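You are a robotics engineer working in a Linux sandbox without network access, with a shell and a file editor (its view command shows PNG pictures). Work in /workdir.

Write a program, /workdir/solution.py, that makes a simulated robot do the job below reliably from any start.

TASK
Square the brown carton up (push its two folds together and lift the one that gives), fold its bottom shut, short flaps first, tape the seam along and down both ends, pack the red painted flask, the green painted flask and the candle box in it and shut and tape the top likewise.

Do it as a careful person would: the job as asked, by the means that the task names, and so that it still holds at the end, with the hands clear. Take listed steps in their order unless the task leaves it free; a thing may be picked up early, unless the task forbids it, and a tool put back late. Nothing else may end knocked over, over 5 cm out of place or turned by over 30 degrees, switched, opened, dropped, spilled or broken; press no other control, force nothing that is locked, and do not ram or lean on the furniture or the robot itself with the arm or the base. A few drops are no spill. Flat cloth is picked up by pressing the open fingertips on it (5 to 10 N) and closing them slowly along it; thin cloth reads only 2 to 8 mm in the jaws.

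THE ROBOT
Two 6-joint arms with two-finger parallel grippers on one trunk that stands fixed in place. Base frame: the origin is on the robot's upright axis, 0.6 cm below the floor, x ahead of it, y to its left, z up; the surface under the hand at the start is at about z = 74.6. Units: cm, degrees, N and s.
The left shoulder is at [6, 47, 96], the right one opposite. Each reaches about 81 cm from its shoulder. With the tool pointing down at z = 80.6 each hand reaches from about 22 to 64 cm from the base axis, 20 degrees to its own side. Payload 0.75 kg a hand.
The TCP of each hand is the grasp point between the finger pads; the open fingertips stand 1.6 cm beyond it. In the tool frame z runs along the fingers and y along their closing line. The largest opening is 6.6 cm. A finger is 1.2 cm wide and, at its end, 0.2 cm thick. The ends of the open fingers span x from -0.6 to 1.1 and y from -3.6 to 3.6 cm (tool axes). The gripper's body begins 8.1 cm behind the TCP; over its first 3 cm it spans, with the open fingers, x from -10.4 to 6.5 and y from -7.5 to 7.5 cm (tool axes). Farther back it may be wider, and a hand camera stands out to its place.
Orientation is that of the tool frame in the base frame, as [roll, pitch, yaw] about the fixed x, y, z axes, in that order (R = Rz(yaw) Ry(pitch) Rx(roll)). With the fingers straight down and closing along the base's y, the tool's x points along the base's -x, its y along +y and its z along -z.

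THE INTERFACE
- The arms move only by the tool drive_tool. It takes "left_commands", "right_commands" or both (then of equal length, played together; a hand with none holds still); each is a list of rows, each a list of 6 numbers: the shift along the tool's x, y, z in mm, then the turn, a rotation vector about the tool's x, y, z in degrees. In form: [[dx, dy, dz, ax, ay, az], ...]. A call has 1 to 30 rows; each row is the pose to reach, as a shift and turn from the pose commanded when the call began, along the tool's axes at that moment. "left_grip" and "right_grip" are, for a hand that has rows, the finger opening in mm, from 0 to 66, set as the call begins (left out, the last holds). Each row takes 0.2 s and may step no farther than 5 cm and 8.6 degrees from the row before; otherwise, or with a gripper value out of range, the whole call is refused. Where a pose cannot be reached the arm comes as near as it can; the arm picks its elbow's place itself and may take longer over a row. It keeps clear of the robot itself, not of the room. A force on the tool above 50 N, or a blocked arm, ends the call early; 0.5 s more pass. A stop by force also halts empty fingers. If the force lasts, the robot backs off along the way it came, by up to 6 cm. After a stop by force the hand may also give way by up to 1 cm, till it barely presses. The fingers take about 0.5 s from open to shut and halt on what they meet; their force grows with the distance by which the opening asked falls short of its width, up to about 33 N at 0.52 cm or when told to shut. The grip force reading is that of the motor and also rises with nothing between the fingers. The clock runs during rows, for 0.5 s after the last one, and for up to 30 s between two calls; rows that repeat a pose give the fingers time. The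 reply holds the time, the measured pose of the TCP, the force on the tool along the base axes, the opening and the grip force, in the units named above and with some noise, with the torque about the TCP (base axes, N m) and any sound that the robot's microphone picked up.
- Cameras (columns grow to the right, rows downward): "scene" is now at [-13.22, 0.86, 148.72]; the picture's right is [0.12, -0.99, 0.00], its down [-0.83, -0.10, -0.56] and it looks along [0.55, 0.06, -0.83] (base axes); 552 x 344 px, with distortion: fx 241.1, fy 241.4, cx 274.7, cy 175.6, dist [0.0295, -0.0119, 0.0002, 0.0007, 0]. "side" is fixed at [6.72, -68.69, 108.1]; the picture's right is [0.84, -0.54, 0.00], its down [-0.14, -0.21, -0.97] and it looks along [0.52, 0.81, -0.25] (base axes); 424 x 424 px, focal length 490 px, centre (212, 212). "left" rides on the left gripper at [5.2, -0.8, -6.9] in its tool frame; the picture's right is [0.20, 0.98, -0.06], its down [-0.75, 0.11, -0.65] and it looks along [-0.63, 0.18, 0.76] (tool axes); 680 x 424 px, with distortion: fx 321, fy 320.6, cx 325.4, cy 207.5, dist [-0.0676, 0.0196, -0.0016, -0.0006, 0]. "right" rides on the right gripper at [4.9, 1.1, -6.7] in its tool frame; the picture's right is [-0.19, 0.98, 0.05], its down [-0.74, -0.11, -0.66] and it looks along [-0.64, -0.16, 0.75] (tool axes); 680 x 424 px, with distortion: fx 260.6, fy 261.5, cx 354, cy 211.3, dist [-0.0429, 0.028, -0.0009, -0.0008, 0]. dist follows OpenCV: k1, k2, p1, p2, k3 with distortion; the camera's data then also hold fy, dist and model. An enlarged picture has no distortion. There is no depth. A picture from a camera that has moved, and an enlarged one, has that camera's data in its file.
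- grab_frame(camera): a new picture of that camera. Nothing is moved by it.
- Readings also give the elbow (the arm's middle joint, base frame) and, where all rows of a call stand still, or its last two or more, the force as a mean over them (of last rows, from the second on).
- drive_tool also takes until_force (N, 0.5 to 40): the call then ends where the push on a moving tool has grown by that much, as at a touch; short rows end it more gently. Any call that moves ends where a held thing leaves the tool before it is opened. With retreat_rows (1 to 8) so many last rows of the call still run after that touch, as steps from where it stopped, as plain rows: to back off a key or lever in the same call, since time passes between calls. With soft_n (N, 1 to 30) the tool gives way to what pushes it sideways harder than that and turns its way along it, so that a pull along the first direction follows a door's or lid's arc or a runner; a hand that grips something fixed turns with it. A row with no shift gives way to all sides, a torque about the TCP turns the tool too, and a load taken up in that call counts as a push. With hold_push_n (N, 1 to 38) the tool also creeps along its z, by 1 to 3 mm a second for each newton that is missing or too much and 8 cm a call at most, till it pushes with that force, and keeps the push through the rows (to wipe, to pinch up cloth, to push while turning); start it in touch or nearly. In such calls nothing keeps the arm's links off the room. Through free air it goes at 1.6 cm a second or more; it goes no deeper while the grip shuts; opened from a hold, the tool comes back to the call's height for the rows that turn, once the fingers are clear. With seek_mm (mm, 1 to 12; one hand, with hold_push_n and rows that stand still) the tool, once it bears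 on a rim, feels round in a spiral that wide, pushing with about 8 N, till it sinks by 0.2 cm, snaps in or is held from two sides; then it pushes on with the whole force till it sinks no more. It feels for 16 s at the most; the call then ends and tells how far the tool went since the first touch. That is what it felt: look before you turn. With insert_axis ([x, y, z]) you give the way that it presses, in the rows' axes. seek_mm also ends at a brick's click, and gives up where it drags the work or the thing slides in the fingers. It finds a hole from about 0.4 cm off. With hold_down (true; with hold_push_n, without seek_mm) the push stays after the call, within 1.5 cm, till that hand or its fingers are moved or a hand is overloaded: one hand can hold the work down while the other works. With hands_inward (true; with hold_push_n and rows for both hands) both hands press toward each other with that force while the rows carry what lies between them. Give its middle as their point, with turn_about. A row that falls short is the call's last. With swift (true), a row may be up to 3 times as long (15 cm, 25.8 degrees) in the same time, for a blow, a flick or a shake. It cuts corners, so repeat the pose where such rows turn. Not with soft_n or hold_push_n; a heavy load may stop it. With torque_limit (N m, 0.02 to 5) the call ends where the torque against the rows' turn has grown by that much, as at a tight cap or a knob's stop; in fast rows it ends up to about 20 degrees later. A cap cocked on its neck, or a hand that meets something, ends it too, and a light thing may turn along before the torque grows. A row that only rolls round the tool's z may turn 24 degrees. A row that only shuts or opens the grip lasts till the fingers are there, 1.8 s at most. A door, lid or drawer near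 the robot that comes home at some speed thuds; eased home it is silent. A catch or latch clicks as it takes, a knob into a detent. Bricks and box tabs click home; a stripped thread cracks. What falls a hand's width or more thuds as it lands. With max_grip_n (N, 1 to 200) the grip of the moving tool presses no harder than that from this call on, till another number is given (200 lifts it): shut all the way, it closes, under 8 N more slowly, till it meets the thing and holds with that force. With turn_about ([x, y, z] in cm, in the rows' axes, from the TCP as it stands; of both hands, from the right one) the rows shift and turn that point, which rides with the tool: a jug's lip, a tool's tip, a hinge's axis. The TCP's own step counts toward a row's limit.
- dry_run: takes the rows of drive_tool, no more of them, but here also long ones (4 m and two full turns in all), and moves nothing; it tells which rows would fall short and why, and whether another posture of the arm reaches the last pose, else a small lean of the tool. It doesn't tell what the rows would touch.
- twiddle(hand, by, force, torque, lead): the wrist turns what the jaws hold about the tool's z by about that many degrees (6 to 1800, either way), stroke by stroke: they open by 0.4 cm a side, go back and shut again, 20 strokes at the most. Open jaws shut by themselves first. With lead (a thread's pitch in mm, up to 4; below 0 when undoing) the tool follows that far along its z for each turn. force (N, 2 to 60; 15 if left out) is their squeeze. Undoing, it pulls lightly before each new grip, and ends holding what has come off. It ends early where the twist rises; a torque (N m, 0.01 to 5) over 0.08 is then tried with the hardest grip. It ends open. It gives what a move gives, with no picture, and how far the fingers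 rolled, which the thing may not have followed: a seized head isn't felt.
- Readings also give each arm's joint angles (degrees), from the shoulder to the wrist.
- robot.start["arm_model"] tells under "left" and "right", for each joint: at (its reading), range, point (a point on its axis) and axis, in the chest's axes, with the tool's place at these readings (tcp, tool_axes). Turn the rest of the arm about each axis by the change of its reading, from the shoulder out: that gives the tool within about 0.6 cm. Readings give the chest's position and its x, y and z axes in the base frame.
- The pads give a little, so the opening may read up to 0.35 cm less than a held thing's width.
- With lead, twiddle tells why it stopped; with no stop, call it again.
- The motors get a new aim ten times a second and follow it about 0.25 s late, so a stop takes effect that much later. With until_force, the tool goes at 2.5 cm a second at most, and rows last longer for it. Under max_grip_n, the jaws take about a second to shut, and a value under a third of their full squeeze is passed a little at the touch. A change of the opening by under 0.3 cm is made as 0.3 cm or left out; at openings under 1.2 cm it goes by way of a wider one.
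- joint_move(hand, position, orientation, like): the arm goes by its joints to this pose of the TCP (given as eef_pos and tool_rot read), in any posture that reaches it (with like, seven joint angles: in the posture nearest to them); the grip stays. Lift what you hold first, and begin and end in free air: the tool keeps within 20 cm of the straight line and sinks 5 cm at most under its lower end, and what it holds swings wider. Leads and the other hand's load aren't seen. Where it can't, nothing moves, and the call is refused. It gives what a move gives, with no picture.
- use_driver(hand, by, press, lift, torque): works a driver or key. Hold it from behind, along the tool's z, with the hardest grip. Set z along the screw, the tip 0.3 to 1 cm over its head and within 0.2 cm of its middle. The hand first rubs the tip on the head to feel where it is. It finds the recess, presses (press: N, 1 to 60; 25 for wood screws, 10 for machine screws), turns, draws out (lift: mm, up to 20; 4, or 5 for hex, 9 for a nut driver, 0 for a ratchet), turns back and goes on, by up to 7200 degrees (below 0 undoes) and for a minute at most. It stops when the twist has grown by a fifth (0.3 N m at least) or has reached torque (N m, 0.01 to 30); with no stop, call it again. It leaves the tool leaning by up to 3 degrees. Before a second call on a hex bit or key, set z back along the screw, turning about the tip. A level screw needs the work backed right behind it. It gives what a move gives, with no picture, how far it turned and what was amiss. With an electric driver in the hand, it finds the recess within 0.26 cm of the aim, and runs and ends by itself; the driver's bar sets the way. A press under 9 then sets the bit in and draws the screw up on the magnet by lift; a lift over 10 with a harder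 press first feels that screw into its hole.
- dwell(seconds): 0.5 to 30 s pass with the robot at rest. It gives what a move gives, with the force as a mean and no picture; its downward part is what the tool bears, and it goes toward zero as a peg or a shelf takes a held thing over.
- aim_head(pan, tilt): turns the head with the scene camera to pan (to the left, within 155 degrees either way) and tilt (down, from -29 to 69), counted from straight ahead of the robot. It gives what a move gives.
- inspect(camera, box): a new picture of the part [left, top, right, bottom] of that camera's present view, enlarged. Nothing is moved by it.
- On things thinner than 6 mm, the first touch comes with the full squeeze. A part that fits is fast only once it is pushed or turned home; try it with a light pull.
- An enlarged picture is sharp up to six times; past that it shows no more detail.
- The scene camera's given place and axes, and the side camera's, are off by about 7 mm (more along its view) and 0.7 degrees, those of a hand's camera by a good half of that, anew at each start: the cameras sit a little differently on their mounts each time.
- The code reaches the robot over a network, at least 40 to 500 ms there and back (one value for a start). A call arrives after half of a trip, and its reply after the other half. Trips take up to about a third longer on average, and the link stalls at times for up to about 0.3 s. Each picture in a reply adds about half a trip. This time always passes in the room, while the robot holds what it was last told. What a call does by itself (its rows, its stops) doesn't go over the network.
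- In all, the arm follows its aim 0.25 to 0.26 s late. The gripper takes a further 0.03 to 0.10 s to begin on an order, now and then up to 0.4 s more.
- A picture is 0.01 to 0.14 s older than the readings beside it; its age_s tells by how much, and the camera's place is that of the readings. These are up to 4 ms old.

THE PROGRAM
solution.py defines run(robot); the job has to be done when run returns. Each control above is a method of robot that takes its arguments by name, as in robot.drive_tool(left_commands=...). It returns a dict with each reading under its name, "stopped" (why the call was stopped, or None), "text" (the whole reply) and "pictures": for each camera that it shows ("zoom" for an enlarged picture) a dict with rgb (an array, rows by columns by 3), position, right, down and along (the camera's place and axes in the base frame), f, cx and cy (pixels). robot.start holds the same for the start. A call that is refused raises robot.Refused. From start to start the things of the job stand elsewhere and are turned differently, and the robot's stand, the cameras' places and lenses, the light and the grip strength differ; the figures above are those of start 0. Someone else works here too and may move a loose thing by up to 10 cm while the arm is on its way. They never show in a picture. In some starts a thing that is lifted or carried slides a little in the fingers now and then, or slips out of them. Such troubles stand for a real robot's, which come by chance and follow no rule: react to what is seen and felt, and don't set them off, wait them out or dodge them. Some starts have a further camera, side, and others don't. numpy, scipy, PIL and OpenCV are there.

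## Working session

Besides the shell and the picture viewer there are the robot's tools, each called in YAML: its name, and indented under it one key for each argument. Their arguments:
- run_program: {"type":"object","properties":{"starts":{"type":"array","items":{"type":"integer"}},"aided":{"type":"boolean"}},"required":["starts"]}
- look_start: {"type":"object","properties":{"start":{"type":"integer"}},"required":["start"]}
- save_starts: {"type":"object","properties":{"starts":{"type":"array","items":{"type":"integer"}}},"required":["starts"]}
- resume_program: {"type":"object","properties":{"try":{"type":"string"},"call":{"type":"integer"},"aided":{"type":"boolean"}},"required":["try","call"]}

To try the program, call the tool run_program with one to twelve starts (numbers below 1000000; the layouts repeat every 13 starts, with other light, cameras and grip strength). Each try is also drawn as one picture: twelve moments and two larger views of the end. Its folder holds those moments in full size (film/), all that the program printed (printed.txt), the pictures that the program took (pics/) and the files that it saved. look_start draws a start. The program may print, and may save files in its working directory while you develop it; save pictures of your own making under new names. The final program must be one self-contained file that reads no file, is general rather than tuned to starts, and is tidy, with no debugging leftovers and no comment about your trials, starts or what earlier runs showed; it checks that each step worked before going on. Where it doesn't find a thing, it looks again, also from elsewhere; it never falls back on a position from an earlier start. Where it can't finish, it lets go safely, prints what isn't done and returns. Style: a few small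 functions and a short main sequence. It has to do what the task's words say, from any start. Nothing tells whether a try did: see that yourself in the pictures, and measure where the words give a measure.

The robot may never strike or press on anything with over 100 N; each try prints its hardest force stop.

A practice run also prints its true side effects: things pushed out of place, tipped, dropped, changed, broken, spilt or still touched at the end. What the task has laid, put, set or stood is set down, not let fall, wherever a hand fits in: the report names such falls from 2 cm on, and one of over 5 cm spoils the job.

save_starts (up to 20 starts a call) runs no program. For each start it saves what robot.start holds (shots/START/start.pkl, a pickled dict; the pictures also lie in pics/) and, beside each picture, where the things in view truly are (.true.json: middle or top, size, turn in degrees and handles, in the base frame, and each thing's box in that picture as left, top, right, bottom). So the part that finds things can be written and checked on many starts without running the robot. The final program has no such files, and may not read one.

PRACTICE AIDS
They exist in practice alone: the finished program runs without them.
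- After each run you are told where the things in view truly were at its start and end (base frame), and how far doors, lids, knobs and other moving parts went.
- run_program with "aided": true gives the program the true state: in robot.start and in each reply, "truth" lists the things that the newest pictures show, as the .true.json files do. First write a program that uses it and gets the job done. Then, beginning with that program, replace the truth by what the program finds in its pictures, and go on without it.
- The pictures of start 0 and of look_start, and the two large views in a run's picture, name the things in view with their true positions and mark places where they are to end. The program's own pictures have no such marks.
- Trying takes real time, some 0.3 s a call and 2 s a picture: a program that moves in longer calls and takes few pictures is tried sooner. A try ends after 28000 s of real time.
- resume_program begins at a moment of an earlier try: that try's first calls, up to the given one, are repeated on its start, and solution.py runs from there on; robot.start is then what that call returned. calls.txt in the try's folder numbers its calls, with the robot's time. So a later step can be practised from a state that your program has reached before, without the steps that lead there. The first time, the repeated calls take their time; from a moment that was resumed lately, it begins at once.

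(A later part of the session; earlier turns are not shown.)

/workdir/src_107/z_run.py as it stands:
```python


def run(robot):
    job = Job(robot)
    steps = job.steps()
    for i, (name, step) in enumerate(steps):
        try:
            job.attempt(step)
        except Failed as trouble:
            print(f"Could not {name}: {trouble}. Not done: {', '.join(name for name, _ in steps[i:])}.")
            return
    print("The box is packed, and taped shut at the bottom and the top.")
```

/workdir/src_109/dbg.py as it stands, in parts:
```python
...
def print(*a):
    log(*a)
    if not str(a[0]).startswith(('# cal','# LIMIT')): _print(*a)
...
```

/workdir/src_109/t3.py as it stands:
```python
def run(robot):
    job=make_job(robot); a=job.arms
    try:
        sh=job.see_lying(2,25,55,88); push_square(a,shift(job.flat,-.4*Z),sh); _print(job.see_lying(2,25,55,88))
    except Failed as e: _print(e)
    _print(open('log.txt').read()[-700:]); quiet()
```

```bash
cd /workdir && cat src/d_job.py src/z_run.py src/c_square.py
```

```text
# ---------------------------------------------------------------- the job

UP, SPLAYED, SHUT, SPRUNG = (90, 0, 0, 0), (90, -51, 0, 0), (90, 90, 90, 90), (90, 52, 52, 87)
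ITEMS = {  # shape, colour, height of its middle, width, and its place in the box
    "red flask": (partial(flask_shape, red), red, 2.2, 5.7, (-5.8, 0, 30)),
    "green flask": (partial(flask_shape, green), green, 2.2, 5.7, (1.1, 0, 8)),
    "candle box": (candles_shape, pale, 2.05, 4.5, (-2.3, 3.2, 20))}


def box_shape(under, shear, right, left, ends):
    """The standing carton in its box frame, by the angles of its walls and upper flaps."""
    return [(brown, place(pose(-WALL / 2 * Z, rot(X, 90)), carton(shear, (right, ends, left, ends), [under] * 4)))]


class Job:
    """The steps of the job; each looks first, and can be begun again after it failed."""

    def __init__(self, robot):
        self.troubles = Failed, robot.Refused
        self.arms = Arms(robot)
        self.eyes = Eyes(self.arms)
        self.gun = TapeGun(self.arms, self.eyes)
        self.flat = self.spot = self.box = None
        self.height = ON_FLAPS

    def attempt(self, step, hands=tuple(SIDE)):
        """Do a step; if it fails, draw these hands back and begin it again."""
        for tries_left in 3, 2, 1, 0:
            try:
                return step()
            except self.troubles as trouble:
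                failed(trouble)
                self.retreat(hands)
                if not tries_left:
                    raise Failed(trouble)

    def retreat(self, hands):
        """Let go of the work, put back what is carried and take the hands away."""
        arms = self.arms
        for _ in range(4):
            with suppress(*self.troubles):
                for hand in hands:
                    arms.ease_off(hand)
                for hand in hands:
                    arms.back_off(hand)
                for hand in hands:
                    if arms.arm[hand].load:
                        arms.put_back(hand)
                    arms.park(hand)
                return
        raise Failed("the hands can't be drawn back")

    def on_table(self, x, y, z):
        return pose([x, y, self.spot[2, 3] + z])

    def see_lying(self, *shears):
        self.flat, (shear,) = self.eyes.find("carton", lying_shape, self.flat, 18, 42, np.c_[list(shears)], [10])
        return shear

    def see_box(self, *states):
        shape = partial(box_shape, 0 if self.height == ON_FLAPS else 90)
        self.box, angles = self.eyes.find("box", shape, self.box, 17, 42, states, [4, 8, 8, 3])
        return angles

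    def see_item(self, name):
        """Pose, width and parts of a thing that is to be packed."""
        shape, _, height, width, _ = ITEMS[name]
        T, (size,) = self.eyes.find(name, shape, self.on_table(46, 24, height), 8, 180, [[0]], [.06])
        return T, width * (1 + size), [place(T, part) for _, parts in shape(size) for part in parts]

    def see_gaps(self, name):
        """Pose and width of an item, and (gap to the later items, side) for its tighter and its wider side."""
        item, width, _ = self.see_item(name)
        others = [part for other in [*ITEMS][[*ITEMS].index(name) + 1:] for part in self.see_item(other)[2]]
        log('# gaps', fm(sorted(gap_beside(item, side * width / 2, others) for side in (1, -1))))
        return item, width, *sorted((gap_beside(item, side * width / 2, others), side) for side in (1, -1))

    def survey(self):
        self.arms.park(*SIDE, left_grip=66, right_grip=66)
        ahead = pose([43, -11, 74.6 + FLAT], rot(Z, -90))
        flat, (_, up) = self.eyes.find("carton", lying_shape, ahead, 18, 60, [(2, 0)], [.1, 2])
        self.flat = self.eyes.calibrate(shift(flat, up * Z))
        self.spot = pose([41, -4.5, self.flat[2, 3] - FLAT], rot(Z, 146))  # where both arms reach the box well

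    def square(self):
        hooks = cycle([-.1, -.25, .1])
        for enough in [87] * 6 + [83] * 3:
            shear = self.see_lying(2, 25, 55, 88)
            if shear > enough:
                stand_up(self.arms, self.flat @ lying(shear), self.spot)
                self.box = shift(self.spot, self.height * Z)
                return
            goal = roomy_place(self.eyes, self.flat) if shear < 10 else self.flat
            if not is_near(goal, self.flat, 2.2, 8):
                slide_flat(self.arms, self.flat, goal)
            elif shear < 10:
                crack_open(self.arms, self.flat, next(hooks))
            else:
                push_square(self.arms, self.flat, shear)
        raise Failed("the carton does not stay square")

    def centre(self, *states):
        """Look at the box, and bring it back to its spot if it has strayed."""
        for _ in range(4):
            angles, aim = self.see_box(*states), shift(self.spot, self.height * Z)
            if is_near(aim, self.box, 2.5, 6):
                return angles
            turn = wrap(heading((inv(self.box) @ aim)[:3, 0]) + 60) - 60
            if turn < -110:
                aim = aim @ pose(R=rot(Z, -turn / 2))
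            (drag_box if angles[2] < 20 else spin)(self.arms, self.box, aim)
            self.box = aim
        return self.see_box(*states)

    def fold(self, right):
        """Fold the upper flaps as far as they aren't yet; the left hand then holds them."""
        begun = [(90, a, left, ends) for a in {right, right / 4} for left, ends in ((0, 0), (0, 55), (45, 85))]
        _, right, left, _ = self.centre(*begun, SPRUNG, SHUT)
        before = self.box
        if left < 20:
            fold_short_flaps(self.arms, self.box)
            crease_left_flap(self.arms, self.box)
        if min(left, right) < 80:
            fold_long_flaps(self.arms, self.box, 15 - min(right, 52))
        else:
            hold_down(self.arms, straddle(self.box, 7))
        self.see_box(SHUT)
        if not is_near(before, self.box, 4, 12):
            raise Failed("the box has slid away under the hands")

    def take_gun(self):
        self.gun.take(self.eyes.find("tape gun", gun_shape, self.on_table(46, -42, 2.9), 19)[0])

    def shut(self, right):
        """Fold the upper flaps and tape them; a strip that breaks or has gaps gets another over it."""
        for strip in range(4):
            self.fold(right)
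            mark('tape')
            self.attempt(self.take_gun, ["right"])
            unbroken = self.gun.tape(self.box)
            self.gun.put_back()
            self.see_box(SHUT, SPRUNG)
            top, near, far = count_gaps(self.arms, self.eyes, self.box)
            if (unbroken or strip) and top + near + far <= strip // 2:
                return
            print('# another strip', top, near, far, unbroken)
            if far > near and top < 3:  # the gun presses better on the near end, so the box is to be turned round
                self.box = self.box @ pose(R=rot(Z, 180))
        raise Failed("the tape has gaps")

    def is_bottom_up(self):
        self.see_box(SHUT)
        return tape_shows(self.eyes.scene(self.box[:3, 3], 15), self.box).mean() > .75

    def turn_over(self):
        self.spot[1, 3] = -3.3
        if self.is_bottom_up():
            roll_over(self.arms, shift(self.box, -8.3 * Z), shift(self.spot, (8.3 + BOARD / 2) * Z))
        if self.is_bottom_up():
            raise Failed("the box is still bottom up")
        self.height = ON_BOTTOM
        self.box = shift(self.spot, self.height * Z)

    def pick(self, name):
        item, width, tight, wide = self.see_gaps(name)
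        if wide[0] < 2.6:
            other = self.see_item("green flask")[0]
            draw_aside(self.arms, other, -2.2 * np.sign(place(inv(other), item[:3, 3])[1]))
            item, width, tight, wide = self.see_gaps(name)
        spare = min(2.7 - tight[0], wide[0] - 2.7)
        if spare > .9:
            draw_aside(self.arms, item, spare * wide[1])
            item, width, tight, wide = self.see_gaps(name)
        way = way_to_item(item, width, *tight)
        self.arms.hover("left", way[-1], 9, left_grip=66)
        self.eyes.confirm(name, ITEMS[name][0], item, 8)
        pick_item(self.arms, way, width)

    def pack(self, name):
        _, colour, _, _, slot = ITEMS[name]
        if self.centre(UP, SPLAYED)[1] > -35:
            splay_flap(self.arms, self.box)
            self.centre(SPLAYED)
        mark('pick')
        if not is_inside(self.arms, self.eyes, self.box, colour):
            self.pick(name)
            put_item(self.arms, self.box, *slot)
            if not is_inside(self.arms, self.eyes, self.box, colour):
                raise Failed("it is not to be seen in the box")

    def steps(self):
        return [("find the carton", self.survey), ("square it up", self.square),
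                ("shut and tape the bottom", partial(self.shut, UP[1])), ("turn it over", self.turn_over),
                *((f"pack the {name}", partial(self.pack, name)) for name in ITEMS),
                ("shut and tape the top", partial(self.shut, SPLAYED[1]))]


def run(robot):
    try:
        job = Job(robot)
    except robot.Refused as trouble:
        print(f"Could not begin: {trouble}. Nothing is done.")
        return
    steps = job.steps()
    for i, (name, step) in enumerate(steps):
        try:
            job.attempt(step)
        except Failed as trouble:
            print(f"Could not {name}: {trouble}. Not done: {', '.join(name for name, _ in steps[i:])}.")
            return
    print("The box is packed, and taped shut at the bottom and the top.")

# ---------------------------------------------------------------- squaring up

FLAT = .62  # the middle of the flat carton over the table


def lying(shear):
    """Middle of the carton in the frame that it had when flat, once it is opened by shear."""
    return pose([7.5 * (cosd(shear) - 1), 0, 7.5 * (sind(shear) - sind(2))])


def lying_shape(shear, up=0.):
    return [(brown, place(lying(shear), carton(shear)) + up * Z)]


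def roomy_place(eyes, flat):
    """A pose near by for the flat carton, square to the robot and with room for the fingers at both folds."""
    view = eyes.scene(flat[:3, 3], 30)
    busy = np.float32(np.nan_to_num(brown(view)) + green(view) > .5)
    cv2.fillConvexPoly(busy, cv2.convexHull(np.int32(view.project(place(flat, 1.03 * np.vstack(carton(2)))))), 0)
    needs = np.vstack([block(np.linspace(-a, a, 50), np.linspace(-b, b, 12), [0]) for a, b in ((18, 12.5), (23.5, 5))])
    wish = np.array([np.clip(flat[0, 3] - 2, 40, 42), -12, flat[2, 3]])

    def at(change):
        return pose(wish + change * [1, 1, 0], rot(Z, change[2] - 90))

    def cost(change):
        return np.nansum(sample(busy, view.project(place(at(change), needs)))) + norm(change / [2, 3, 8])**2

    return at(min(block(range(-1, 7), range(-8, 9), range(-15, 16, 5)), key=cost))


def slide_flat(arms, flat, goal):
    """Drag the flat carton over the table under the fingertips of both hands."""
    def hands(frame, up=0.):
        return tips(frame, [-13, -5, .25 + up], 40, 13), tips(frame, [12, -5, .4 + up], 120, 13)

    press = {"left": -5 * Z, "right": -4 * Z}
    arms.fly(*zip(hands(flat, 8), hands(goal)), left_grip=50, right_grip=50)
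    arms.move(*hands(flat, 1))
    arms.move(*hands(flat), push=press, step=.5)
    arms.move(*zip(*(hands(blend(flat, goal, k)) for k in (.25, .5, .75, 1))), push=press, step=.7)
    dbg('slid')
    arms.move(*zip(hands(goal), hands(goal, 2)), step=.7)
    arms.move(*hands(goal, 10))
    arms.park(*SIDE)


def at_folds(flat, first, hook, a, gap=(0, 0), up=(0, 0)):
    """Both hands' poses with the carton opened from first to a; a right fingertip reaches by hook below its fold."""
    advance = (flat[1, 3] + 19) * ramp(a, max(first, 68), 92)  # away from the tray, as the left hand leans lower
    frame = flat @ pose([advance - 18.2, 0, -FLAT])
    tilt, z, lean = np.interp(a, [45, 90], [25, 45]), np.interp(a, [48, 66], [.1, 2.2]), 12 + 3.5 * hook
    stop = [z * cosd(a) - BOARD * sind(a) - .6 * cosd(tilt) - gap[0], 0, z + up[0]]
    fold = np.array([20 + 15 * cosd(a) + gap[1], 0, BOARD + 15 * sind(a) + up[1]])
    fold -= [hook * min(cosd(a) / sind(a) - .2, .25), 0, hook] + 3.3 * rot(Y, lean)[:, 0]
    return tips(frame, stop, 0, tilt), tips(frame, fold, 180, lean, 90)


def squeeze(arms, hands, angles, force, down=0., step=.4):
    """Push the folds together through some angles; gives how far apart they then are."""
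    u = np.cross(hands(90)[0][:3, 1], Z)
    arms.move(*zip(*map(hands, angles)), push={"left": force * u, "right": -force * u - np.outer(down, Z)}, step=step)
    dbg(f'sq {angles[-1]:.0f} {force}')
    return norm(place(arms.at("left"), [-.6, 0, TIP]) - place(arms.at("right"), [0, -3.3, TIP]))


def reach_folds(arms, hands, a):
    """The left fingertips are set on the table as a stop, and the right hand pushes the carton up to them."""
    arms.fly(*zip(hands(a, (.5, 1.7), (10 + a / 8, 10)), hands(90)), left_grip=50, right_grip=66)
    arms.move(*hands(a, (0, 1.7), (2, 3)))
    arms.move(*zip(hands(a, (0, 1.7)), hands(a)), step=.5)


def crack_open(arms, flat, hook):
    """Push the folds of the flat carton together and lift the right one until the creases have given."""
    hands = partial(at_folds, flat, 2, hook)
    reach_folds(arms, hands, 2)
    squeeze(arms, hands, [2], 7)
    flat_length = squeeze(arms, hands, [11], 7)
    squeeze(arms, hands, [11], 17)
    rest = 28 if squeeze(arms, hands, [28], 8) < flat_length - .55 else 2
    if rest > 2:
        squeeze(arms, hands, [40, 55, 70], 6, step=.7)
        squeeze(arms, hands, [55, 40], 1, step=.8)
    squeeze(arms, hands, [rest], 0)
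    arms.move(*zip(hands(rest, (1, 1.5), (.7, 0)), hands(rest, (1.5, 1.5), (12, 12))), step=1.)
    arms.park(*SIDE)


def push_square(arms, flat, shear):
    """Push the opened carton on past square, by as much as the card springs back."""
    hands = partial(at_folds, flat, shear, 1.7)
    slant = Z + flat[:3, 0] / 5

    def right(angles, down, step):
        arms.move(right=[hands(a)[1] for a in angles], push={"right": -np.outer(down, slant)}, step=step)

    reach_folds(arms, hands, shear)
    squeeze(arms, hands, np.linspace(shear, 95, 8), 6, [0, 0, 0, 0, 1, 3, 6, 12], .7)
    lag = (arms.miss("right") - arms.miss("left")) @ flat[:3, 0]
    squeeze(arms, hands, [96], 6 + 1.5 * np.clip(lag, 0, 3), 15)
    arms.move(*hands(98, (4, 0), (1, 0)), push={"right": -15 * slant}, step=.7)
    dbg('left off')
    arms.move(left=hands(97, (9, 0), (16, 0))[0])
    arms.park("left")
    right([105, 115, 125, 135], [14, 12, 9, 8], .6)
    arms.robot.dwell(seconds=5)
    right([125, 115, 105, 95, 90], [2, 1, 0, 0, 0], .7)
    arms.move(right=[hands(90, (0, 1), (0, z))[1] for z in (1, 6)], step=1.)
    arms.park("right")
```

```bash
cd /workdir && cat src/c_tape.py; cat src/dbg.py; cat src/t.py src/t3.py src/z_run.py; cat mk.sh tidy.py pm.py v.py ed.py lg.sh
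```

```text
# ---------------------------------------------------------------- taping

GUN_GRIP = pose([-3.9, -1.87, -.5], rot(Y, -30) @ DOWN)  # leaning, so that the handle bears against the hand
ROLLER = np.array([14.2, -5.1, .1])


class TapeGun:
    """The tape gun in the right hand."""

    def __init__(self, arms, eyes):
        self.arms, self.eyes, self.arm = arms, eyes, arms.arm["right"]
        self.home, self.taken = pose(), False  # where the gun belongs, and whether it has yet to go back
        self.grip = GUN_GRIP  # the TCP's pose in the gun's frame
        self.width = np.inf  # of the handle

    def held_at(self, grip):
        self.grip = grip
        self.arm.carry(self.home @ grip, 5, place(inv(grip), NONE), place(inv(grip), ROLLER))

    def take(self, gun):
        arms, G = self.arms, gun @ GUN_GRIP
        arms.hover("right", G, 8, right_grip=56)
        self.eyes.confirm("tape gun", gun_shape, gun, 19)
        if not self.taken and not is_near(self.home, gun, 3, 20):
            self.home = gun
        self.taken = True
        arms.rise("right", -7.7, .8)
        arms.grip("right", 0)
        if not 1.7 < arms.opening("right") < 2.7:
            raise Failed("the fingers missed the tape gun's handle")
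        self.width = arms.opening("right")
        self.held_at(GUN_GRIP)
        arms.rise("right", 4)
        arms.hover("right", shift(G, 30 * Z), step=2.)

    def put_back(self):
        self.arms.put_back("right")
        self.arms.park("right")
        self.taken = False

    def sight(self):
        """See how the gun sits in the fingers."""
        if self.arms.opening("right") < 1:
            raise Failed("the tape gun has slipped out of the fingers")
        self.width = min(self.width, self.arms.opening("right"))
        self.held_at(inv(self.eyes.held(gun_shape(), self.arms.at("right"), inv(self.grip))))

    def is_pried(self):
        """Whether the handle twists the jaws apart, so that pushing harder would be of no use."""
        return self.arms.opening("right") > self.width + .065

    def at(self, box, s, z, lean):
        """TCP pose with the roller's axis at s along the seam and z over the creases, the gun leaning forward."""
        R = rot(Y, lean) @ np.c_[-Z, -X, Y]
        return box @ pose([s, 0, z] - R @ ROLLER, R) @ self.grip

    def press(self, box, normal, spot, push):
        """Take the roller to a spot and follow the face till it bears; gives the box frame as felt, or None."""
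        arms, felt = self.arms, box
        for _ in range(5):
            arms.move(arms.goal("left") if "left" in push else None, self.at(felt, *spot), push=push, step=.4)
            log(f'  p {SPY.n} z{spot[1]:.0f} felt {(felt-JOB.box)[:3,3]@normal:.1f} miss {fm(box[:3,:3].T@arms.miss("right"))} F {real_force():.1f} {slip()} G{arms.now["right_grip_force"]} {SPY.snd}') if abs(normal[2])<.5 else 0
            if self.is_pried():
                return felt
            miss = arms.miss("right") @ normal
            felt = shift(felt, miss * normal)
            if norm(felt - box) > 4 or norm(arms.miss("right")) > 3.5:
                return None
            if abs(miss) < .35:
                return felt
        return None

    def roll(self, box, normal, first, last, pieces=1):
        """Roll along a face, listening for the tape to run."""
        arms, on_top, R = self.arms, normal[2] > 0, box[:3, :3]
        marks, normal, felt = np.linspace(first, last, pieces + 1), R @ normal, box

        def lift(*spots):
            way = [self.at(box, *spots[0])] + [self.at(shift(box, 1.5 * normal), *p) for p in spots]
            if felt is None:
                way[0] = shift(arms.goal("right"), arms.miss("right"))
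                way[0] = shift(way[0], (way[1] - way[0])[:3, 3] @ normal * normal)
            arms.move(None if on_top else arms.goal("left"), way, push={"left": -HOLD_DOWN * Z}, step=.7)

        for a, b in zip(marks, marks[1:]):
            for aside, harder in (0, 1), (0, 1.2), (1.3, 1.1), (-1.3, 1.1):
                heard, force = len(arms.heard), harder * (R @ [1.2, 0, -7.5] if on_top else -5.1 * normal)
                push = {"right": force} if on_top else {"right": force, "left": -.6 * force - HOLD_DOWN * Z}
                if not self.arm.force.any():
                    felt = shift(box, aside * R[:, 1])
                    arms.move(right=self.at(felt, *a), step=.6)
                    felt = self.press(felt, normal, a, push)
                if felt is not None:
                    felt = self.press(felt, normal, b, push)
                dbg(f'roll {fm(b,0)} {aside} felt {felt is not None and fm(R.T@(felt-JOB.box)[:3,3])} miss {fm(R.T@arms.miss("right"))} F {real_force():.1f}', False)
                if felt is not None and ("rip" in arms.heard[heard:] or (self.is_pried() and not on_top)):
                    break
                lift(b, a)
                self.sight()
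            else:
                if on_top:
                    raise Failed("the tape did not stick")
        lift(last)

    def tape(self, box):
        """One strip up the far end, along the seam and down the near end; tells whether it is unbroken."""
        def hover(*points):
            arms.move(right=[self.at(box, *p) for p in points], step=.8)

        arms = self.arms
        end, top, back, along, ahead = HALF[0] + BOARD / 2 + 1.2, BOARD / 2 + 1.2, -8, -15, 60
        arms.fly(right=self.at(box, -end - 2.5, 4, 0), step=2., flip=False)
        self.sight()
        hover((-end - 2, -4, back))
        self.roll(box, -X, (-end, -4, back), (-end, -.5, back))
        heard = len(arms.heard)
        hover((-end - .5, top + 1.5, back), (-8.4, top + 1.5, along))
        self.sight()
        self.roll(box, Z, (-8.4, top, along), (.3, top, along), 3)
        lift_left(arms, box)
        self.roll(box, Z, (.3, top, along), (8.8, top, along), 3)
        arms.fly(right=self.at(box, end + 1.2, top + 1, ahead), step=1., point=self.arm.point, flip=True)
        hover((end + 1.2, -1.6, ahead))
        dbg('corner')
        hold_down(arms, tips(box, [3, -3.5, BOARD / 2], 165, 14))
        corner = len(arms.heard)
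        self.roll(box, X, (end, -1.6, ahead), (end, -5.1, ahead))
        hover((end + 2, -4, ahead))
        lift_left(arms, box)
        hover((end + 6, top + 6, 45))
        dbg('cut')
        return "snap" not in arms.heard[heard:corner + 1]


def tape_shows(view, box, spots=block(range(-9, 10, 2), [0], [BOARD / 2]), contrast=.22):
    """Whether each spot of the seam is more orange than the card beside it."""
    orange = np.log((view.rgb[..., 0] + .02) / (view.rgb[..., 2] + .02))
    on, beside = (np.median([sample(orange, view.project(place(box, spots + y * Y))) for y in ys], axis=0)
                  for ys in ((-1, 0, 1), (-5, -4, 4, 5)))
    seen('tape ' + fm(on - beside, 2).replace('0.', '.'), view, partial(box_shape, 90), box, SHUT, 0)
    return on - beside > contrast


def count_gaps(arms, eyes, box):
    """At how many spots no tape is seen: along the seam, down the near end and down the far end."""
    end, above = block([HALF[0] + BOARD / 2], [0], [-1, -2.7, -4.4]), eyes.scene(box[:3, 3], 15)
    arms.fly(right=tips(box, [-21, 17, 6], -52, 20), right_grip=66)
    behind = eyes.hand("right")
    arms.park("right")
    shows = tape_shows(above, box), tape_shows(above, box, end, .06), tape_shows(behind, box, end * [-1, 1, 1], .06)
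    return [np.sum(~spots) for spots in shows]

# ---- debugging
import pickle,os,json
np.set_printoptions(precision=2,suppress=True,linewidth=200)
def fm(v,n=1): return ','.join('-' if x is None else f'{x:.{n}f}' for x in v) if v is not None else 'None'
def dproject(pic,P):
    P=np.atleast_2d(P)-pic['position']; z=P@pic['along']
    return np.c_[pic['cx']+pic['f']*(P@pic['right'])/z,pic['cy']+pic['f']*(P@pic['down'])/z]
LIM=set(); MARGIN={}; BASE=0; STATE=None; STATES={}; KEEP={}
class Spy:
    def __init__(s,robot):
        s.snd=""; s.robot=robot; s.start=robot.start; s.Refused=robot.Refused; s.truth={}; s.pics={}; s.note(robot.start); s.arms=None; s.n=BASE; s.snd=''
    def note(s,r):
        for t in r.get('truth') or []: s.truth[t['name'].replace('brown carton ','')]=t
        s.pics.update(r.get('pictures',{}))
        if r.get('stopped'): log('  STOPPED',s.n,r['stopped'][:130])
        for l in r['text'].split('\n'):
            if l.startswith('heard'): s.snd=getattr(s,'snd','')+l[6:]
            elif not l.startswith(('time_s','left_','right_','chest','head pan','left joints','right joints')) and 'of its own' not in l and not l.startswith(('stopped in','stops so')) and l.strip() not in('','taken') and l not in LIM: LIM.add(l); print('  TXT',s.n,l.replace('approached as far as the arm can','')[:150])
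        return r
    def __getattr__(s,n):
        def f(**k):
            s.n+=1
            if n=='joint_move' and s.arms and abs(s.arms.read(k['hand'])+s.arms.arm[k['hand']].zero-s.arms.arm[k['hand']].goal).max()>.1: log('  jm',k['hand'],s.n,fm(s.arms.read(k['hand'])+s.arms.arm[k['hand']].zero-s.arms.arm[k['hand']].goal))
            r=s.note(getattr(s.robot,n)(**k))
            if s.arms:
                STATES[s.n]=pickle.dumps(({h:vars(a) for h,a in s.arms.arm.items()},keep()))
                pickle.dump(STATES,open('states.pkl','wb'))
            return r
        return f
    def zoom(s,cam,P,rad):
        if cam not in s.pics or cam in SIDE:
            try: s.grab_frame(camera=cam)
            except s.Refused: return s.zoom('scene',P,rad)
        pic=s.pics[cam]; u,v=dproject(pic,np.array(P,float))[0]; H,W=pic['rgb'].shape[:2]
        r=rad*pic['f']/((np.array(P)-pic['position'])@pic['along'])
        try: return s.inspect(camera=cam,box=[max(0,int(u-r*W/H)),max(0,int(v-r)),min(W,int(u+r*W/H)),min(H,int(v+r))])['pictures']['zoom']
        except s.Refused: pass
_drive=Arms.drive
def drive(self,rows,**k):
    for h,w in rows.items():
        Q=np.array([self.arm[h].goal]+[q for q,f in w])-self.arm[h].zero
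        m=np.minimum(Q-LOW,HIGH-Q); i=m.min(1).argmin()
        import traceback; st=[t for t in traceback.extract_stack() if t.filename.endswith('solution.py') or 'solution' in t.filename]
        if len(st)>1: key=(st[1].name,h); o=MARGIN.get(key,np.full(7,999.)); MARGIN[key]=np.minimum(o,np.r_[m.min(0),abs(Q[:,4]).min()])
        if m.min()<3 or abs(np.diff(Q,axis=0)).max()>25:
            if (st[1].name,h) not in LIM: LIM.add((st[1].name,h)); print('# LIMIT',h,fm(Q[i],0),'jump %.0f'%abs(np.diff(Q,axis=0)).max(),st[1].name,st[1].line[:60])
    return _drive(self,rows,**k)
Arms.drive=drive
ZOOM=['side',np.array([41,-3,88.]),22]
def dbg(tag,pic=True):
    s=SPY; a=s.arms
    if pic and ZOOM[0]:
        p=s.zoom(*ZOOM)
        if p: im=p['rgb'][...,::-1].copy(); cv2.putText(im,tag,(4,20),0,.7,(0,0,255),2); cv2.imwrite(f'd{s.n:04d}.jpg',im)
    t=s.truth; c=t.get('brown carton',{})
    parts=['C '+fm(c.get('centre'))+f" {c.get('yaw')} {c.get('tilt')}",'W'+fm([t.get('right wall',{}).get('now')],0),*[m[0]+fm([t.get(f'{n} {m} flap',{}).get('now') for n in('left','right','front','back')],0).replace('-0','0') for m in('bottom','top')],*[h[0]+fm(a.miss(h)) for h in SIDE],slip()]
    log(f'{tag} [{s.n}]',*[p for p in parts if p not in getattr(dbg,'last',[])],s.snd); s.snd=''; dbg.last=parts
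def real_force(h='right'):
    a=SPY.arms; arm=a.arm[h]; p=place(a.at(h),arm.point)-SHOULDER[h]
    return (inverse(h,arm.sent,arm.goal[4]<0)[0]-a.read(h)[0])*STIFF[0]/norm(p[:2])
def slip():
    a=SPY.arms; g=SPY.truth.get('red tape gun')
    if not(g and a.arm['right'].load>3): return ''
    M=inv(a.at('right')@inv(JOB.gun.grip))
    d=place(M,g['centre'])-place(M,g['handles'][0]); return 'slip '+fm(place(M,g['centre']))+f" {heading(d)-11.5:.0f} g{a.opening('right')}"
def true_carton():
    s=SPY; s.truth={k:v for k,v in s.truth.items() if 'wall' not in k and 'flap' not in k and k!='brown carton'}; s.grab_frame(camera='scene'); t=s.truth
    for f in('first.pkl','last.pkl')[os.path.exists('first.pkl'):]: pickle.dump(dict(s.arms.now,truth=list(t.values()),pictures=s.pics),open(f,'wb'))
    th=[t[n]['now'] if n!='back wall' else 180-t[n]['now'] for n in('left wall','right wall','back wall') if n in t]; th=th[0] if th else 90
    e=np.array([cosd(th),0,sind(th)]); r=10*X+.18*np.array([sind(th),0,-cosd(th)])
    W={'front':-7.5*e-.18*Z,'back':7.5*e+.18*Z,'right':r,'left':-r}; A=[];B=[]
    if 'brown carton' in t: A.append(W['front']); B.append(t['brown carton']['centre'])
    for n,w in W.items():
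        if n+' wall' in t: A.append(w); B.append(t[n+' wall']['centre'])
        for m,k in(('top',1),('bottom',-1)):
            if f'{n} {m} flap' in t: A.append(w+k*Y*(4.2 if n in('left','right') else 4.55)); B.append(t[f'{n} {m} flap']['pivot'])
    A=np.array(A); B=np.array(B); R=Rotation.align_vectors(B-B.mean(0),A-A.mean(0))[0].as_matrix()
    return pose(B.mean(0)-R@A.mean(0),R),th
def true_box():
    C,th=true_carton(); yaw=160+wrap(heading(C[:3,0])-160,180)
    return pose(C[:3,3]+4.55*Z,rot(Z,yaw))
def true_item(n):
    SPY.grab_frame(camera='scene'); t=[v for k,v in SPY.truth.items() if k.startswith(n)][0]
    return pose(t['centre'],rot(Z,t['yaw'])),t['size'][1]
def items_in(box):
    log('  items',*[f"{k[:3]} {fm(place(inv(box),v['centre']))} {wrap(v['yaw']-heading(box[:3,1]),180):.0f} {v['tilt']};" for k,v in SPY.truth.items() if 'flask' in k or 'candle' in k])
def begin(robot,zero=None):
    global SPY
    SPY=Spy(robot); arms=SPY.arms=Arms(SPY)
    if zero:
        for h in SIDE: arms.arm[h].zero=np.array(zero[h]); arms.restart(h)
    if STATE:
        a,k=pickle.loads(STATE); KEEP.update(k)
        for h in SIDE: vars(arms.arm[h]).update(a[h])
    else:
        for h in SIDE: arms.anchor(h)
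    return arms
DQ2={'left':[-.2,.4,-.5,1.8,-.8,-5.2],'right':[.1,.4,-.5,-.6,.8,1.9]}
SKIP=0
def quiet():
    SPY.aim_head(pan=150,tilt=-20)
    try:
        if not JOB.gun.arm.load and norm(SPY.arms.goal('right')[:3,3]-[32,-40,108])<1: SPY.arms.fly(right=pose([45,-62,122],rot(Z,-30)@rot(Y,-100)@DOWN@rot(Z,150)),step=4)
    except Exception: pass
SEEN=[]
def seen(name,view,shape,T,found,share):
    im=None
    for c,parts in shape(*found):
        if im is None: im=np.uint8(np.clip(view.rgb[...,::-1]*190,0,255)).copy()
        parts=[place(T,p) for p in parts]; w,n=outline(view,parts,4)
        for p in view.project(w@np.vstack(parts)): cv2.circle(im,tuple(np.int32(16*p.clip(-999,9999))),10,(255,255,0),-1,cv2.LINE_AA,4)
    cv2.imwrite(f'd{SPY.n:04d}s.jpg',im); pickle.dump(dict(view=dict(vars(view),rgb=np.float16(view.rgb)),T=T,name=name,found=found,truth=SPY.truth),open(f'v{SPY.n:04d}.pkl','wb'))
    log(f'# {name} [{SPY.n}] {fm(T[:3,3])} {heading(T[:3,0]):.0f} ({fm(found,0 if len(found)>1 else 2)}) s{share:.2f}')
def get_eyes(arms):
    eyes=Eyes(arms)
    if 'eyes' in KEEP: eyes.error=KEEP['eyes']
    KEEP['eyes']=eyes.error
    return eyes

JOB=None; _print=print
def log(*a):
    with open('log.txt','a') as f: _print(*a,file=f)
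def print(*a):
    log(*a)
    if not str(a[0]).startswith(('# cal','# LIMIT')): _print(*a)
def keep():
    return dict({k:v for k,v in vars(JOB).items() if k not in('arms','eyes','gun','troubles')},error=JOB.eyes.error,grip=JOB.gun.grip,width=JOB.gun.width,home=JOB.gun.home,taken=JOB.gun.taken) if JOB else {}
def make_job(robot):
    global SPY,JOB
    SPY=Spy(robot); an=Arms.anchor
    if STATE: Arms.anchor=lambda *a:0
    job=Job(SPY); Arms.anchor=an; job.at=0; job.tries=0
    if STATE:
        a,k=pickle.loads(STATE); job.eyes.error=k.pop('error'); job.gun.grip=k.pop('grip',None); h=k.pop('home',None); job.gun.home=pose() if h is None else h; job.gun.taken=k.pop('taken',h is not None); job.gun.width=k.pop('width',2.19); vars(job).update(k)
        for h in SIDE: vars(job.arms.arm[h]).update(a[h])
    JOB=job; SPY.arms=job.arms
    return job

def inhand():
    SPY.grab_frame(camera='left'); T=SPY.arms.at('left'); t=min([v for k,v in SPY.truth.items() if 'flask' in k or 'candle' in k],key=lambda v:norm(v['centre']-T[:3,3]))
    return f"in {fm(place(inv(T),t['centre']))} tilt {t['tilt']} low {t['foot_top_z'][0]-JOB.spot[2,3]:.1f}"
import traceback
def why(e): return f"{SPY.n} "+'>'.join(t.name for t in traceback.extract_tb(e.__traceback__)[1:6])+' '+str(e)[:70]
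def failed(e):
    print('FAILED',why(e)); dbg('failed'); failed.n=getattr(failed,'n',0)+1
    if failed.n>MAXFAIL: raise RuntimeError('too many')
FINE=0
def tray():
    SPY.zoom('scene',SPY.arms.goal('left')[:3,3],14); p=SPY.pics['zoom']; cv2.imwrite(f'd{SPY.n:04d}t.jpg',p['rgb'][...,::-1])
    parts=[f"{k[:1]} {fm(v['centre'])} {v['yaw']:.0f} t{v['tilt']};" for k,v in sorted(SPY.truth.items()) if 'flask' in k or 'candle' in k or 'tray' in k]
    log('  tray',SPY.n,*[p for p in parts if p not in getattr(tray,'last',[])],'miss',fm(SPY.arms.miss('left'))); tray.last=parts
def steps(arms,way):
    if FINE:
        for T in way: arms.move(left=T,step=.5,turn=3.); tray()
    else: arms.move(left=way,step=.5,turn=3.); tray()
def mark(t): log('==',t,SPY.n)
MAXFAIL=6
def run(robot):
    job=make_job(robot); steps=job.steps(); ZOOM[1:]=np.array([40,-6,86.]),22
    try:
        for job.at in range(job.at,LAST):
            log('==',steps[job.at][0],SPY.n+1); SPY.dwell(seconds=.5)
            job.attempt(steps[job.at][1])
        print('all done')
    except Failed as e: print('gave up',e)
    except Exception as e: print('CRASH',why(e),traceback.extract_tb(e.__traceback__)[-1].line)
    quiet()
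LAST=8
def run(robot):
    global SPY
    SPY=Spy(robot); s=robot.start
    def show(s):
        SPY.grab_frame(camera='left')
        _print(s['left_grip_width'],s['left_eef_pos'],*[f"{k[:1]} {fm(v['centre'])} {v['size']} {v['yaw']:.0f} t{v['tilt']};" for k,v in sorted(SPY.truth.items()) if 'green' in k or 'tray' in k])
    show(s); z=[[0]*6]*4
    show(SPY.drive_tool(left_commands=z,left_grip=min(66,10*s['left_grip_width']+7)))
    show(SPY.drive_tool(left_commands=[[0,0,k,0,0,0] for k in (3,6,8)]))
    show(SPY.drive_tool(left_commands=z,left_grip=0)); SPY.zoom('scene',s['left_eef_pos'],8)
    SPY.aim_head(pan=150,tilt=-20)


def run(robot):
    try:
        job = Job(robot)
    except robot.Refused as trouble:
        print(f"Could not begin: {trouble}. Nothing is done.")
        return
    steps = job.steps()
    for i, (name, step) in enumerate(steps):
        try:
            job.attempt(step)
        except Failed as trouble:
            print(f"Could not {name}: {trouble}. Not done: {', '.join(name for name, _ in steps[i:])}.")
            return
    print("The box is packed, and taped shut at the bottom and the top.")
#!/bin/bash
# mk.sh [test.py] [RUN CALL] : dev build of solution.py = src/[a-f]_*.py + dbg + test (+ arm state of that moment)
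cd /workdir; cat src/[a-f]_*.py src/dbg.py ${1:-src/t.py} > solution.py
if [ -n "$3" ]; then python3 - "$2" "$3" >> solution.py <<'PY'
import sys,glob,pickle
f=glob.glob(f'/workdir/runs/{sys.argv[1]}*/states.pkl'); S=pickle.load(open(f[0],'rb')) if f else {}
if S: off=len(open(f[0].replace('states.pkl','calls.txt')).readlines())-max(S); S={k+off:v for k,v in S.items()}
print(f'BASE={sys.argv[2]}; STATE={S.get(int(sys.argv[2]))!r}')
if int(sys.argv[2]) not in S: print('no state',file=sys.stderr)
PY
fi
python3 -m py_compile solution.py
# tidy build of solution.py: src/[a-f]_*.py + z_run.py without the debugging lines
import glob,re,ast,builtins,sys
s=''.join(open(f).read() for f in sorted(glob.glob('/workdir/src/[a-f]_*.py'))+['/workdir/src/z_run.py'])
s=re.sub(r"(?m)^ +(dbg|seen|log|mark|items_in|failed)\(.*\n",'',s)
s=re.sub(r"(?m)^ +print\('# .*\n",'',s)
s=re.sub(r"steps\(arms, (.*)\)\n",r"arms.move(left=\1, step=.5, turn=3.)\n",s)
t=ast.parse(s); used=[n.id for n in ast.walk(t) if isinstance(n,ast.Name) and isinstance(n.ctx,ast.Load)]
made={n.id for n in ast.walk(t) if isinstance(n,ast.Name) and isinstance(n.ctx,ast.Store)}|{n.name for n in ast.walk(t) if isinstance(n,(ast.FunctionDef,ast.ClassDef,ast.ExceptHandler))}|{n.arg for n in ast.walk(t) if isinstance(n,ast.arg)}|{n.asname or n.name for n in ast.walk(t) if isinstance(n,ast.alias)}
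attrs={n.attr for n in ast.walk(t) if isinstance(n,ast.Attribute)}
print('undefined',set(used)-made-set(dir(builtins)),'unused',made-set(used)-attrs,'lines',s.count('\n'),'long',[i+1 for i,l in enumerate(s.split('\n')) if len(l)>120])
open(sys.argv[1] if sys.argv[1:] else '/workdir/solution.py','w').write(s)
# pm.py run first last kind cols scale : montage of a tidy run's own pictures
import sys,glob,cv2,numpy as np,os
r,a,b,kind,cols,k=sys.argv[1],int(sys.argv[2]),int(sys.argv[3]),sys.argv[4],int(sys.argv[5]),float(sys.argv[6])
import json
fs=[f for f in sorted(glob.glob(f'/workdir/runs/{r}/pics/*.png')) if a<=int(os.path.basename(f)[:3])<=b]
def ok(f):
    if kind=='all': return True
    if 'zoom' not in f: return False
    d=json.load(open(f[:-4]+'.json')); al=[0,(d['cx']-276)/d['f']]
    return kind=='zoom' or (al[1]>.12 if kind=='tray' else al[1]<-.3 if kind=='gun' else -.3<al[1]<.12)
ims=[]
for f in filter(ok,fs):
    im=cv2.resize(cv2.imread(f),(int(552*k),int(344*k)),interpolation=cv2.INTER_AREA); cv2.putText(im,os.path.basename(f)[:3],(2,14),0,.5,(0,0,255),1); ims.append(im)
H,W=ims[0].shape[:2]; S=np.zeros((H*-(-len(ims)//cols),W*cols,3),np.uint8)
for n,i in enumerate(ims): S[n//cols*H:n//cols*H+H,n%cols*W:n%cols*W+W]=i
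cv2.imwrite('/tmp/a.png',S); print(len(ims))
import sys,glob,pickle,time,json
exec(''.join(open(f).read() for f in sorted(glob.glob('/workdir/src/[a-f]_*.py'))))
np.set_printoptions(precision=2,suppress=True,linewidth=200)
def fm(v,n=1): return ','.join(f'{x:.{n}f}' for x in v)
def mk(d):
    v=View.__new__(View); vars(v).update(d); return v
def draw(view,parts=None,col=(0,255,0),im=None,k=1):
    if im is None: im=cv2.resize(np.uint8(np.clip(view.rgb[...,::-1]*190,0,255)),None,fx=k,fy=k)
    if parts is not None:
        w,n=outline(view,parts,4)
        for p in view.project(w@np.vstack(parts)): cv2.circle(im,tuple(np.int32(16*((p.clip(-999,9999)+.5)*k-.5))),12,col,-1,cv2.LINE_AA,4)
    return im
def grey(a): return cv2.cvtColor(np.uint8(np.clip(np.nan_to_num(a,nan=.3)*200,0,255)),cv2.COLOR_GRAY2BGR)
def sheet(ims,cols,k=1.,f='/tmp/a.png'):
    H=max(i.shape[0] for i in ims);W=max(i.shape[1] for i in ims); S=np.zeros((H*-(-len(ims)//cols),W*cols,3),np.uint8)
    for n,i in enumerate(ims): S[n//cols*H:n//cols*H+i.shape[0],n%cols*W:n%cols*W+i.shape[1]]=i
    cv2.imwrite(f,cv2.resize(S,None,fx=k,fy=k,interpolation=cv2.INTER_AREA))
CAL=sorted(glob.glob('/workdir/runs/06[89]*/cal.pkl'))
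def true_flat(t):
    n=[k for k in('brown carton','left wall','back wall') if k in t][0]
    a=[v for k,v in t.items() if k in('brown carton','inside top')][0]['yaw']
    f=[np.array(t[k]['centre']) for k in('left bottom flap','back bottom flap','left top flap','back top flap')]; a=heading(f[1]+f[3]-f[0]-f[2])
    return pose(t['brown carton']['centre']+rot(Z,a)@[7.5,0,-.18],rot(Z,a))
def load(f):
    D=pickle.load(open(f,'rb')); x=pickle.load(open('/workdir/ba.pkl','rb'))[f]; W0=camera_pose(D['wide']); F=true_flat(D['truth'])@pose(.62*Z)
    G=F@inv(F@pose(x[:3],rot(Z,x[3])))
    for k in 'scene','tray','gun','scene2': D[k]=mk(D[k]); D[k].pose=G@W0@nudge(x[4:10])@inv(W0)@D[k].pose
    D['table']=F[2,3]-.62; D['F']=F
    return D
def tp(t): return pose(t['centre'],rot(Z,t['yaw']))
def shot_truth(n):
    t={}
    for f in glob.glob(f'/workdir/shots/{n}/pics/*.true.json'):
        d=json.load(open(f)); d=d if isinstance(d,list) else [v for v in d.values() if isinstance(v,list)][0]
        for v in d: t[v['name'].replace('brown carton ','')]=v
    for f in glob.glob('/workdir/runs/*/cal.pkl'):
        if int(f.split('start')[1].split('/')[0])==n: t={**pickle.load(open(f,'rb'))['truth'],**t}
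    return t
def sub(f,*pairs):
    f='/workdir/src/'+f+'.py'; s=open(f).read()
    for a,b in pairs:
        assert a in s,(f,a); s=s.replace(a,b)
    open(f,'w').write(s)
def span(f,a,b,new):
    f='/workdir/src/'+f+'.py'; s=open(f).read(); i=s.index(a); j=s.index(b,i+1) if b else len(s)
    open(f,'w').write(s[:i]+new+s[j:])
#!/bin/bash
# lg.sh [run] [n]: tail of a run's log
d=$(ls -d /workdir/runs/${1}* | sort -V | tail -1); cut -c1-190 $d/log.txt | tail -${2:-60}
```

```bash
cd /workdir && ls; ls -d tries/109* 2>/dev/null || find . -maxdepth 2 -name "109*" | head -20; df -h . | tail -1
```

```text
__pycache__
ba.pkl
dev
ed.py
fake.py
fake2.py
last.sh
layouts.pkl
lg.sh
mk.sh
mont.py
pics
pk.sh
pm.py
rg.sh
runs
shots
show_truth.py
sol_095.py
sol_109.py
solution.py
src
src_089
src_093
src_096
src_107
src_109
st.py
start0
tidy.py
v.py
./runs/109_start117
./runs/109_start119
./runs/109_start122
./runs/109_start112
./runs/109_start118
./runs/109_start115
./runs/109_start116
./runs/109_start123
./runs/109_start114
./runs/109_start121
./runs/109_start111
./runs/109_start120
/dev/vda        252G  6.9G   75G   9% /
```

```bash
cd /workdir && python3 tidy.py && cmp solution.py sol_109.py; ls runs | sort -V | tail -5; ls runs/109_start116 runs/109_start116/film; cat runs/109_start116/printed.txt; cut -c1-150 runs/109_start116/calls.txt | sed -n '50,180p' | grep -v "^$" | awk '{print $1,$2,$3,$4,$5}' | column -c 200 | head -60
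```

```text
undefined set() unused {'run', '_', '__init__'} lines 1417 long []
109_start120
109_start121
109_start122
109_start123
110_start115
runs/109_start116:
calls.txt
film
film.png
pics
printed.txt
solution.py

runs/109_start116/film:
00_0s.png
01_26s.png
02_50s.png
03_82s.png
04_120s.png
05_145s.png
06_197s.png
07_236s.png
08_300s.png
09_378s.png
10_446s.png
11_530s.png
Could not square it up: the place is out of reach. Not done: square it up, shut and tape the bottom, turn it over, pack the red flask, pack the green flask, pack the candle box, shut and tape the top.bash: column: command not found
```

```bash
cd /workdir && python3 pm.py 109_start116 0 999 zoom 5 .5; ls runs/109_start116/pics | grep png | tr '\n' ' '
```

```text
24
000_left.png 000_right.png 000_scene.png 000_side.png 005_scene.png 007_zoom.png 008_zoom.png 009_zoom.png 014_left.png 017_left.png 020_left.png 022_left.png 026_left.png 029_left.png 031_left.png 035_left.png 038_left.png 041_left.png 048_right.png 051_right.png 054_right.png 056_right.png 059_right.png 061_right.png 064_right.png 067_right.png 070_right.png 072_right.png 076_zoom.png 078_zoom.png 079_zoom.png 089_zoom.png 090_zoom.png 091_zoom.png 105_zoom.png 106_zoom.png 107_zoom.png 123_zoom.png 124_zoom.png 141_zoom.png 142_zoom.png 155_zoom.png 156_zoom.png 172_zoom.png 174_zoom.png 186_zoom.png 187_zoom.png 199_zoom.png 200_zoom.png 
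```

View /tmp/a.png

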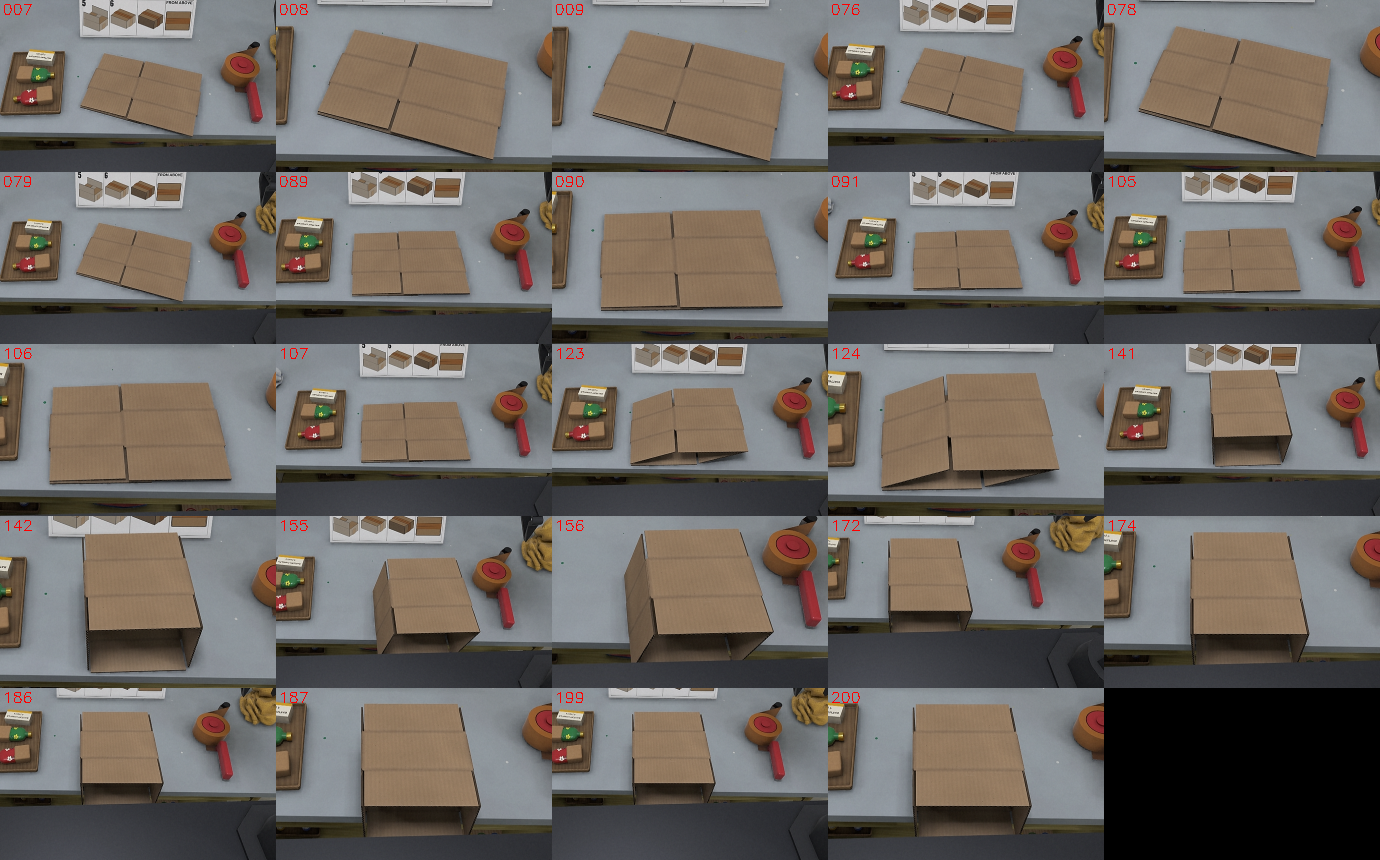

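```bash
cd /workdir && cut -c1-110 runs/109_start116/calls.txt | sed -n '105,174p'
```

```text
105 308.4 s drive_tool
106 313.8 s drive_tool
107 318.7 s drive_tool
108 324.6 s dwell
109 329.4 s drive_tool
110 331.8 s drive_tool
111 334.6 s drive_tool
112 335.0 s inspect
113 336.9 s inspect
114 342.6 s drive_tool
115 347.3 s drive_tool
116 348.4 s joint_move
117 350.3 s drive_tool
118 351.4 s joint_move
119 353.4 s drive_tool
120 357.7 s drive_tool
121 361.6 s drive_tool
122 363.5 s drive_tool
123 368.9 s drive_tool
124 369.3 s inspect
125 371.1 s inspect
126 377.8 s drive_tool
127 380.5 s drive_tool
128 383.4 s drive_tool
129 389.2 s drive_tool
130 390.6 s drive_tool
131 393.3 s drive_tool
132 395.8 s drive_tool
133 402.4 s drive_tool
134 407.3 s drive_tool
135 413.2 s dwell
136 418.3 s drive_tool
137 420.8 s drive_tool
138 423.2 s drive_tool
139 423.7 s inspect
140 425.7 s inspect
141 431.6 s drive_tool
142 436.1 s drive_tool
143 437.2 s joint_move
144 438.9 s drive_tool
145 440.0 s joint_move
146 441.9 s drive_tool
147 446.2 s drive_tool
148 450.9 s drive_tool
149 452.8 s drive_tool
150 458.5 s drive_tool
151 458.9 s inspect
152 461.0 s inspect
153 466.8 s drive_tool
154 471.1 s drive_tool
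155 472.2 s joint_move
156 473.9 s drive_tool
157 475.0 s joint_move
158 476.9 s drive_tool
159 482.2 s drive_tool
160 486.9 s drive_tool
161 488.8 s drive_tool
162 494.3 s drive_tool
163 494.8 s inspect
164 496.8 s inspect
165 502.6 s drive_tool
166 506.9 s drive_tool
167 508.0 s joint_move
168 509.6 s drive_tool
169 510.8 s joint_move
170 512.6 s drive_tool
171 517.7 s drive_tool
172 522.2 s drive_tool
173 524.1 s drive_tool
174 529.7 s drive_tool
```

```bash
cd /workdir && cat > solution.py <<'EOF'
def run(robot):
    print(robot.start['text'][:1500])
    r = robot.grab_frame(camera='scene')
    for t in r.get('truth') or []:
        if t['name'] in ('brown carton',) or 'back' in t['name']: print(t['name'], t['centre'], t.get('yaw'), t.get('now'))
    robot.inspect(camera='scene', box=[200, 80, 420, 260])
    robot.aim_head(pan=150, tilt=-20)
EOF
```

```text
(no output)
```

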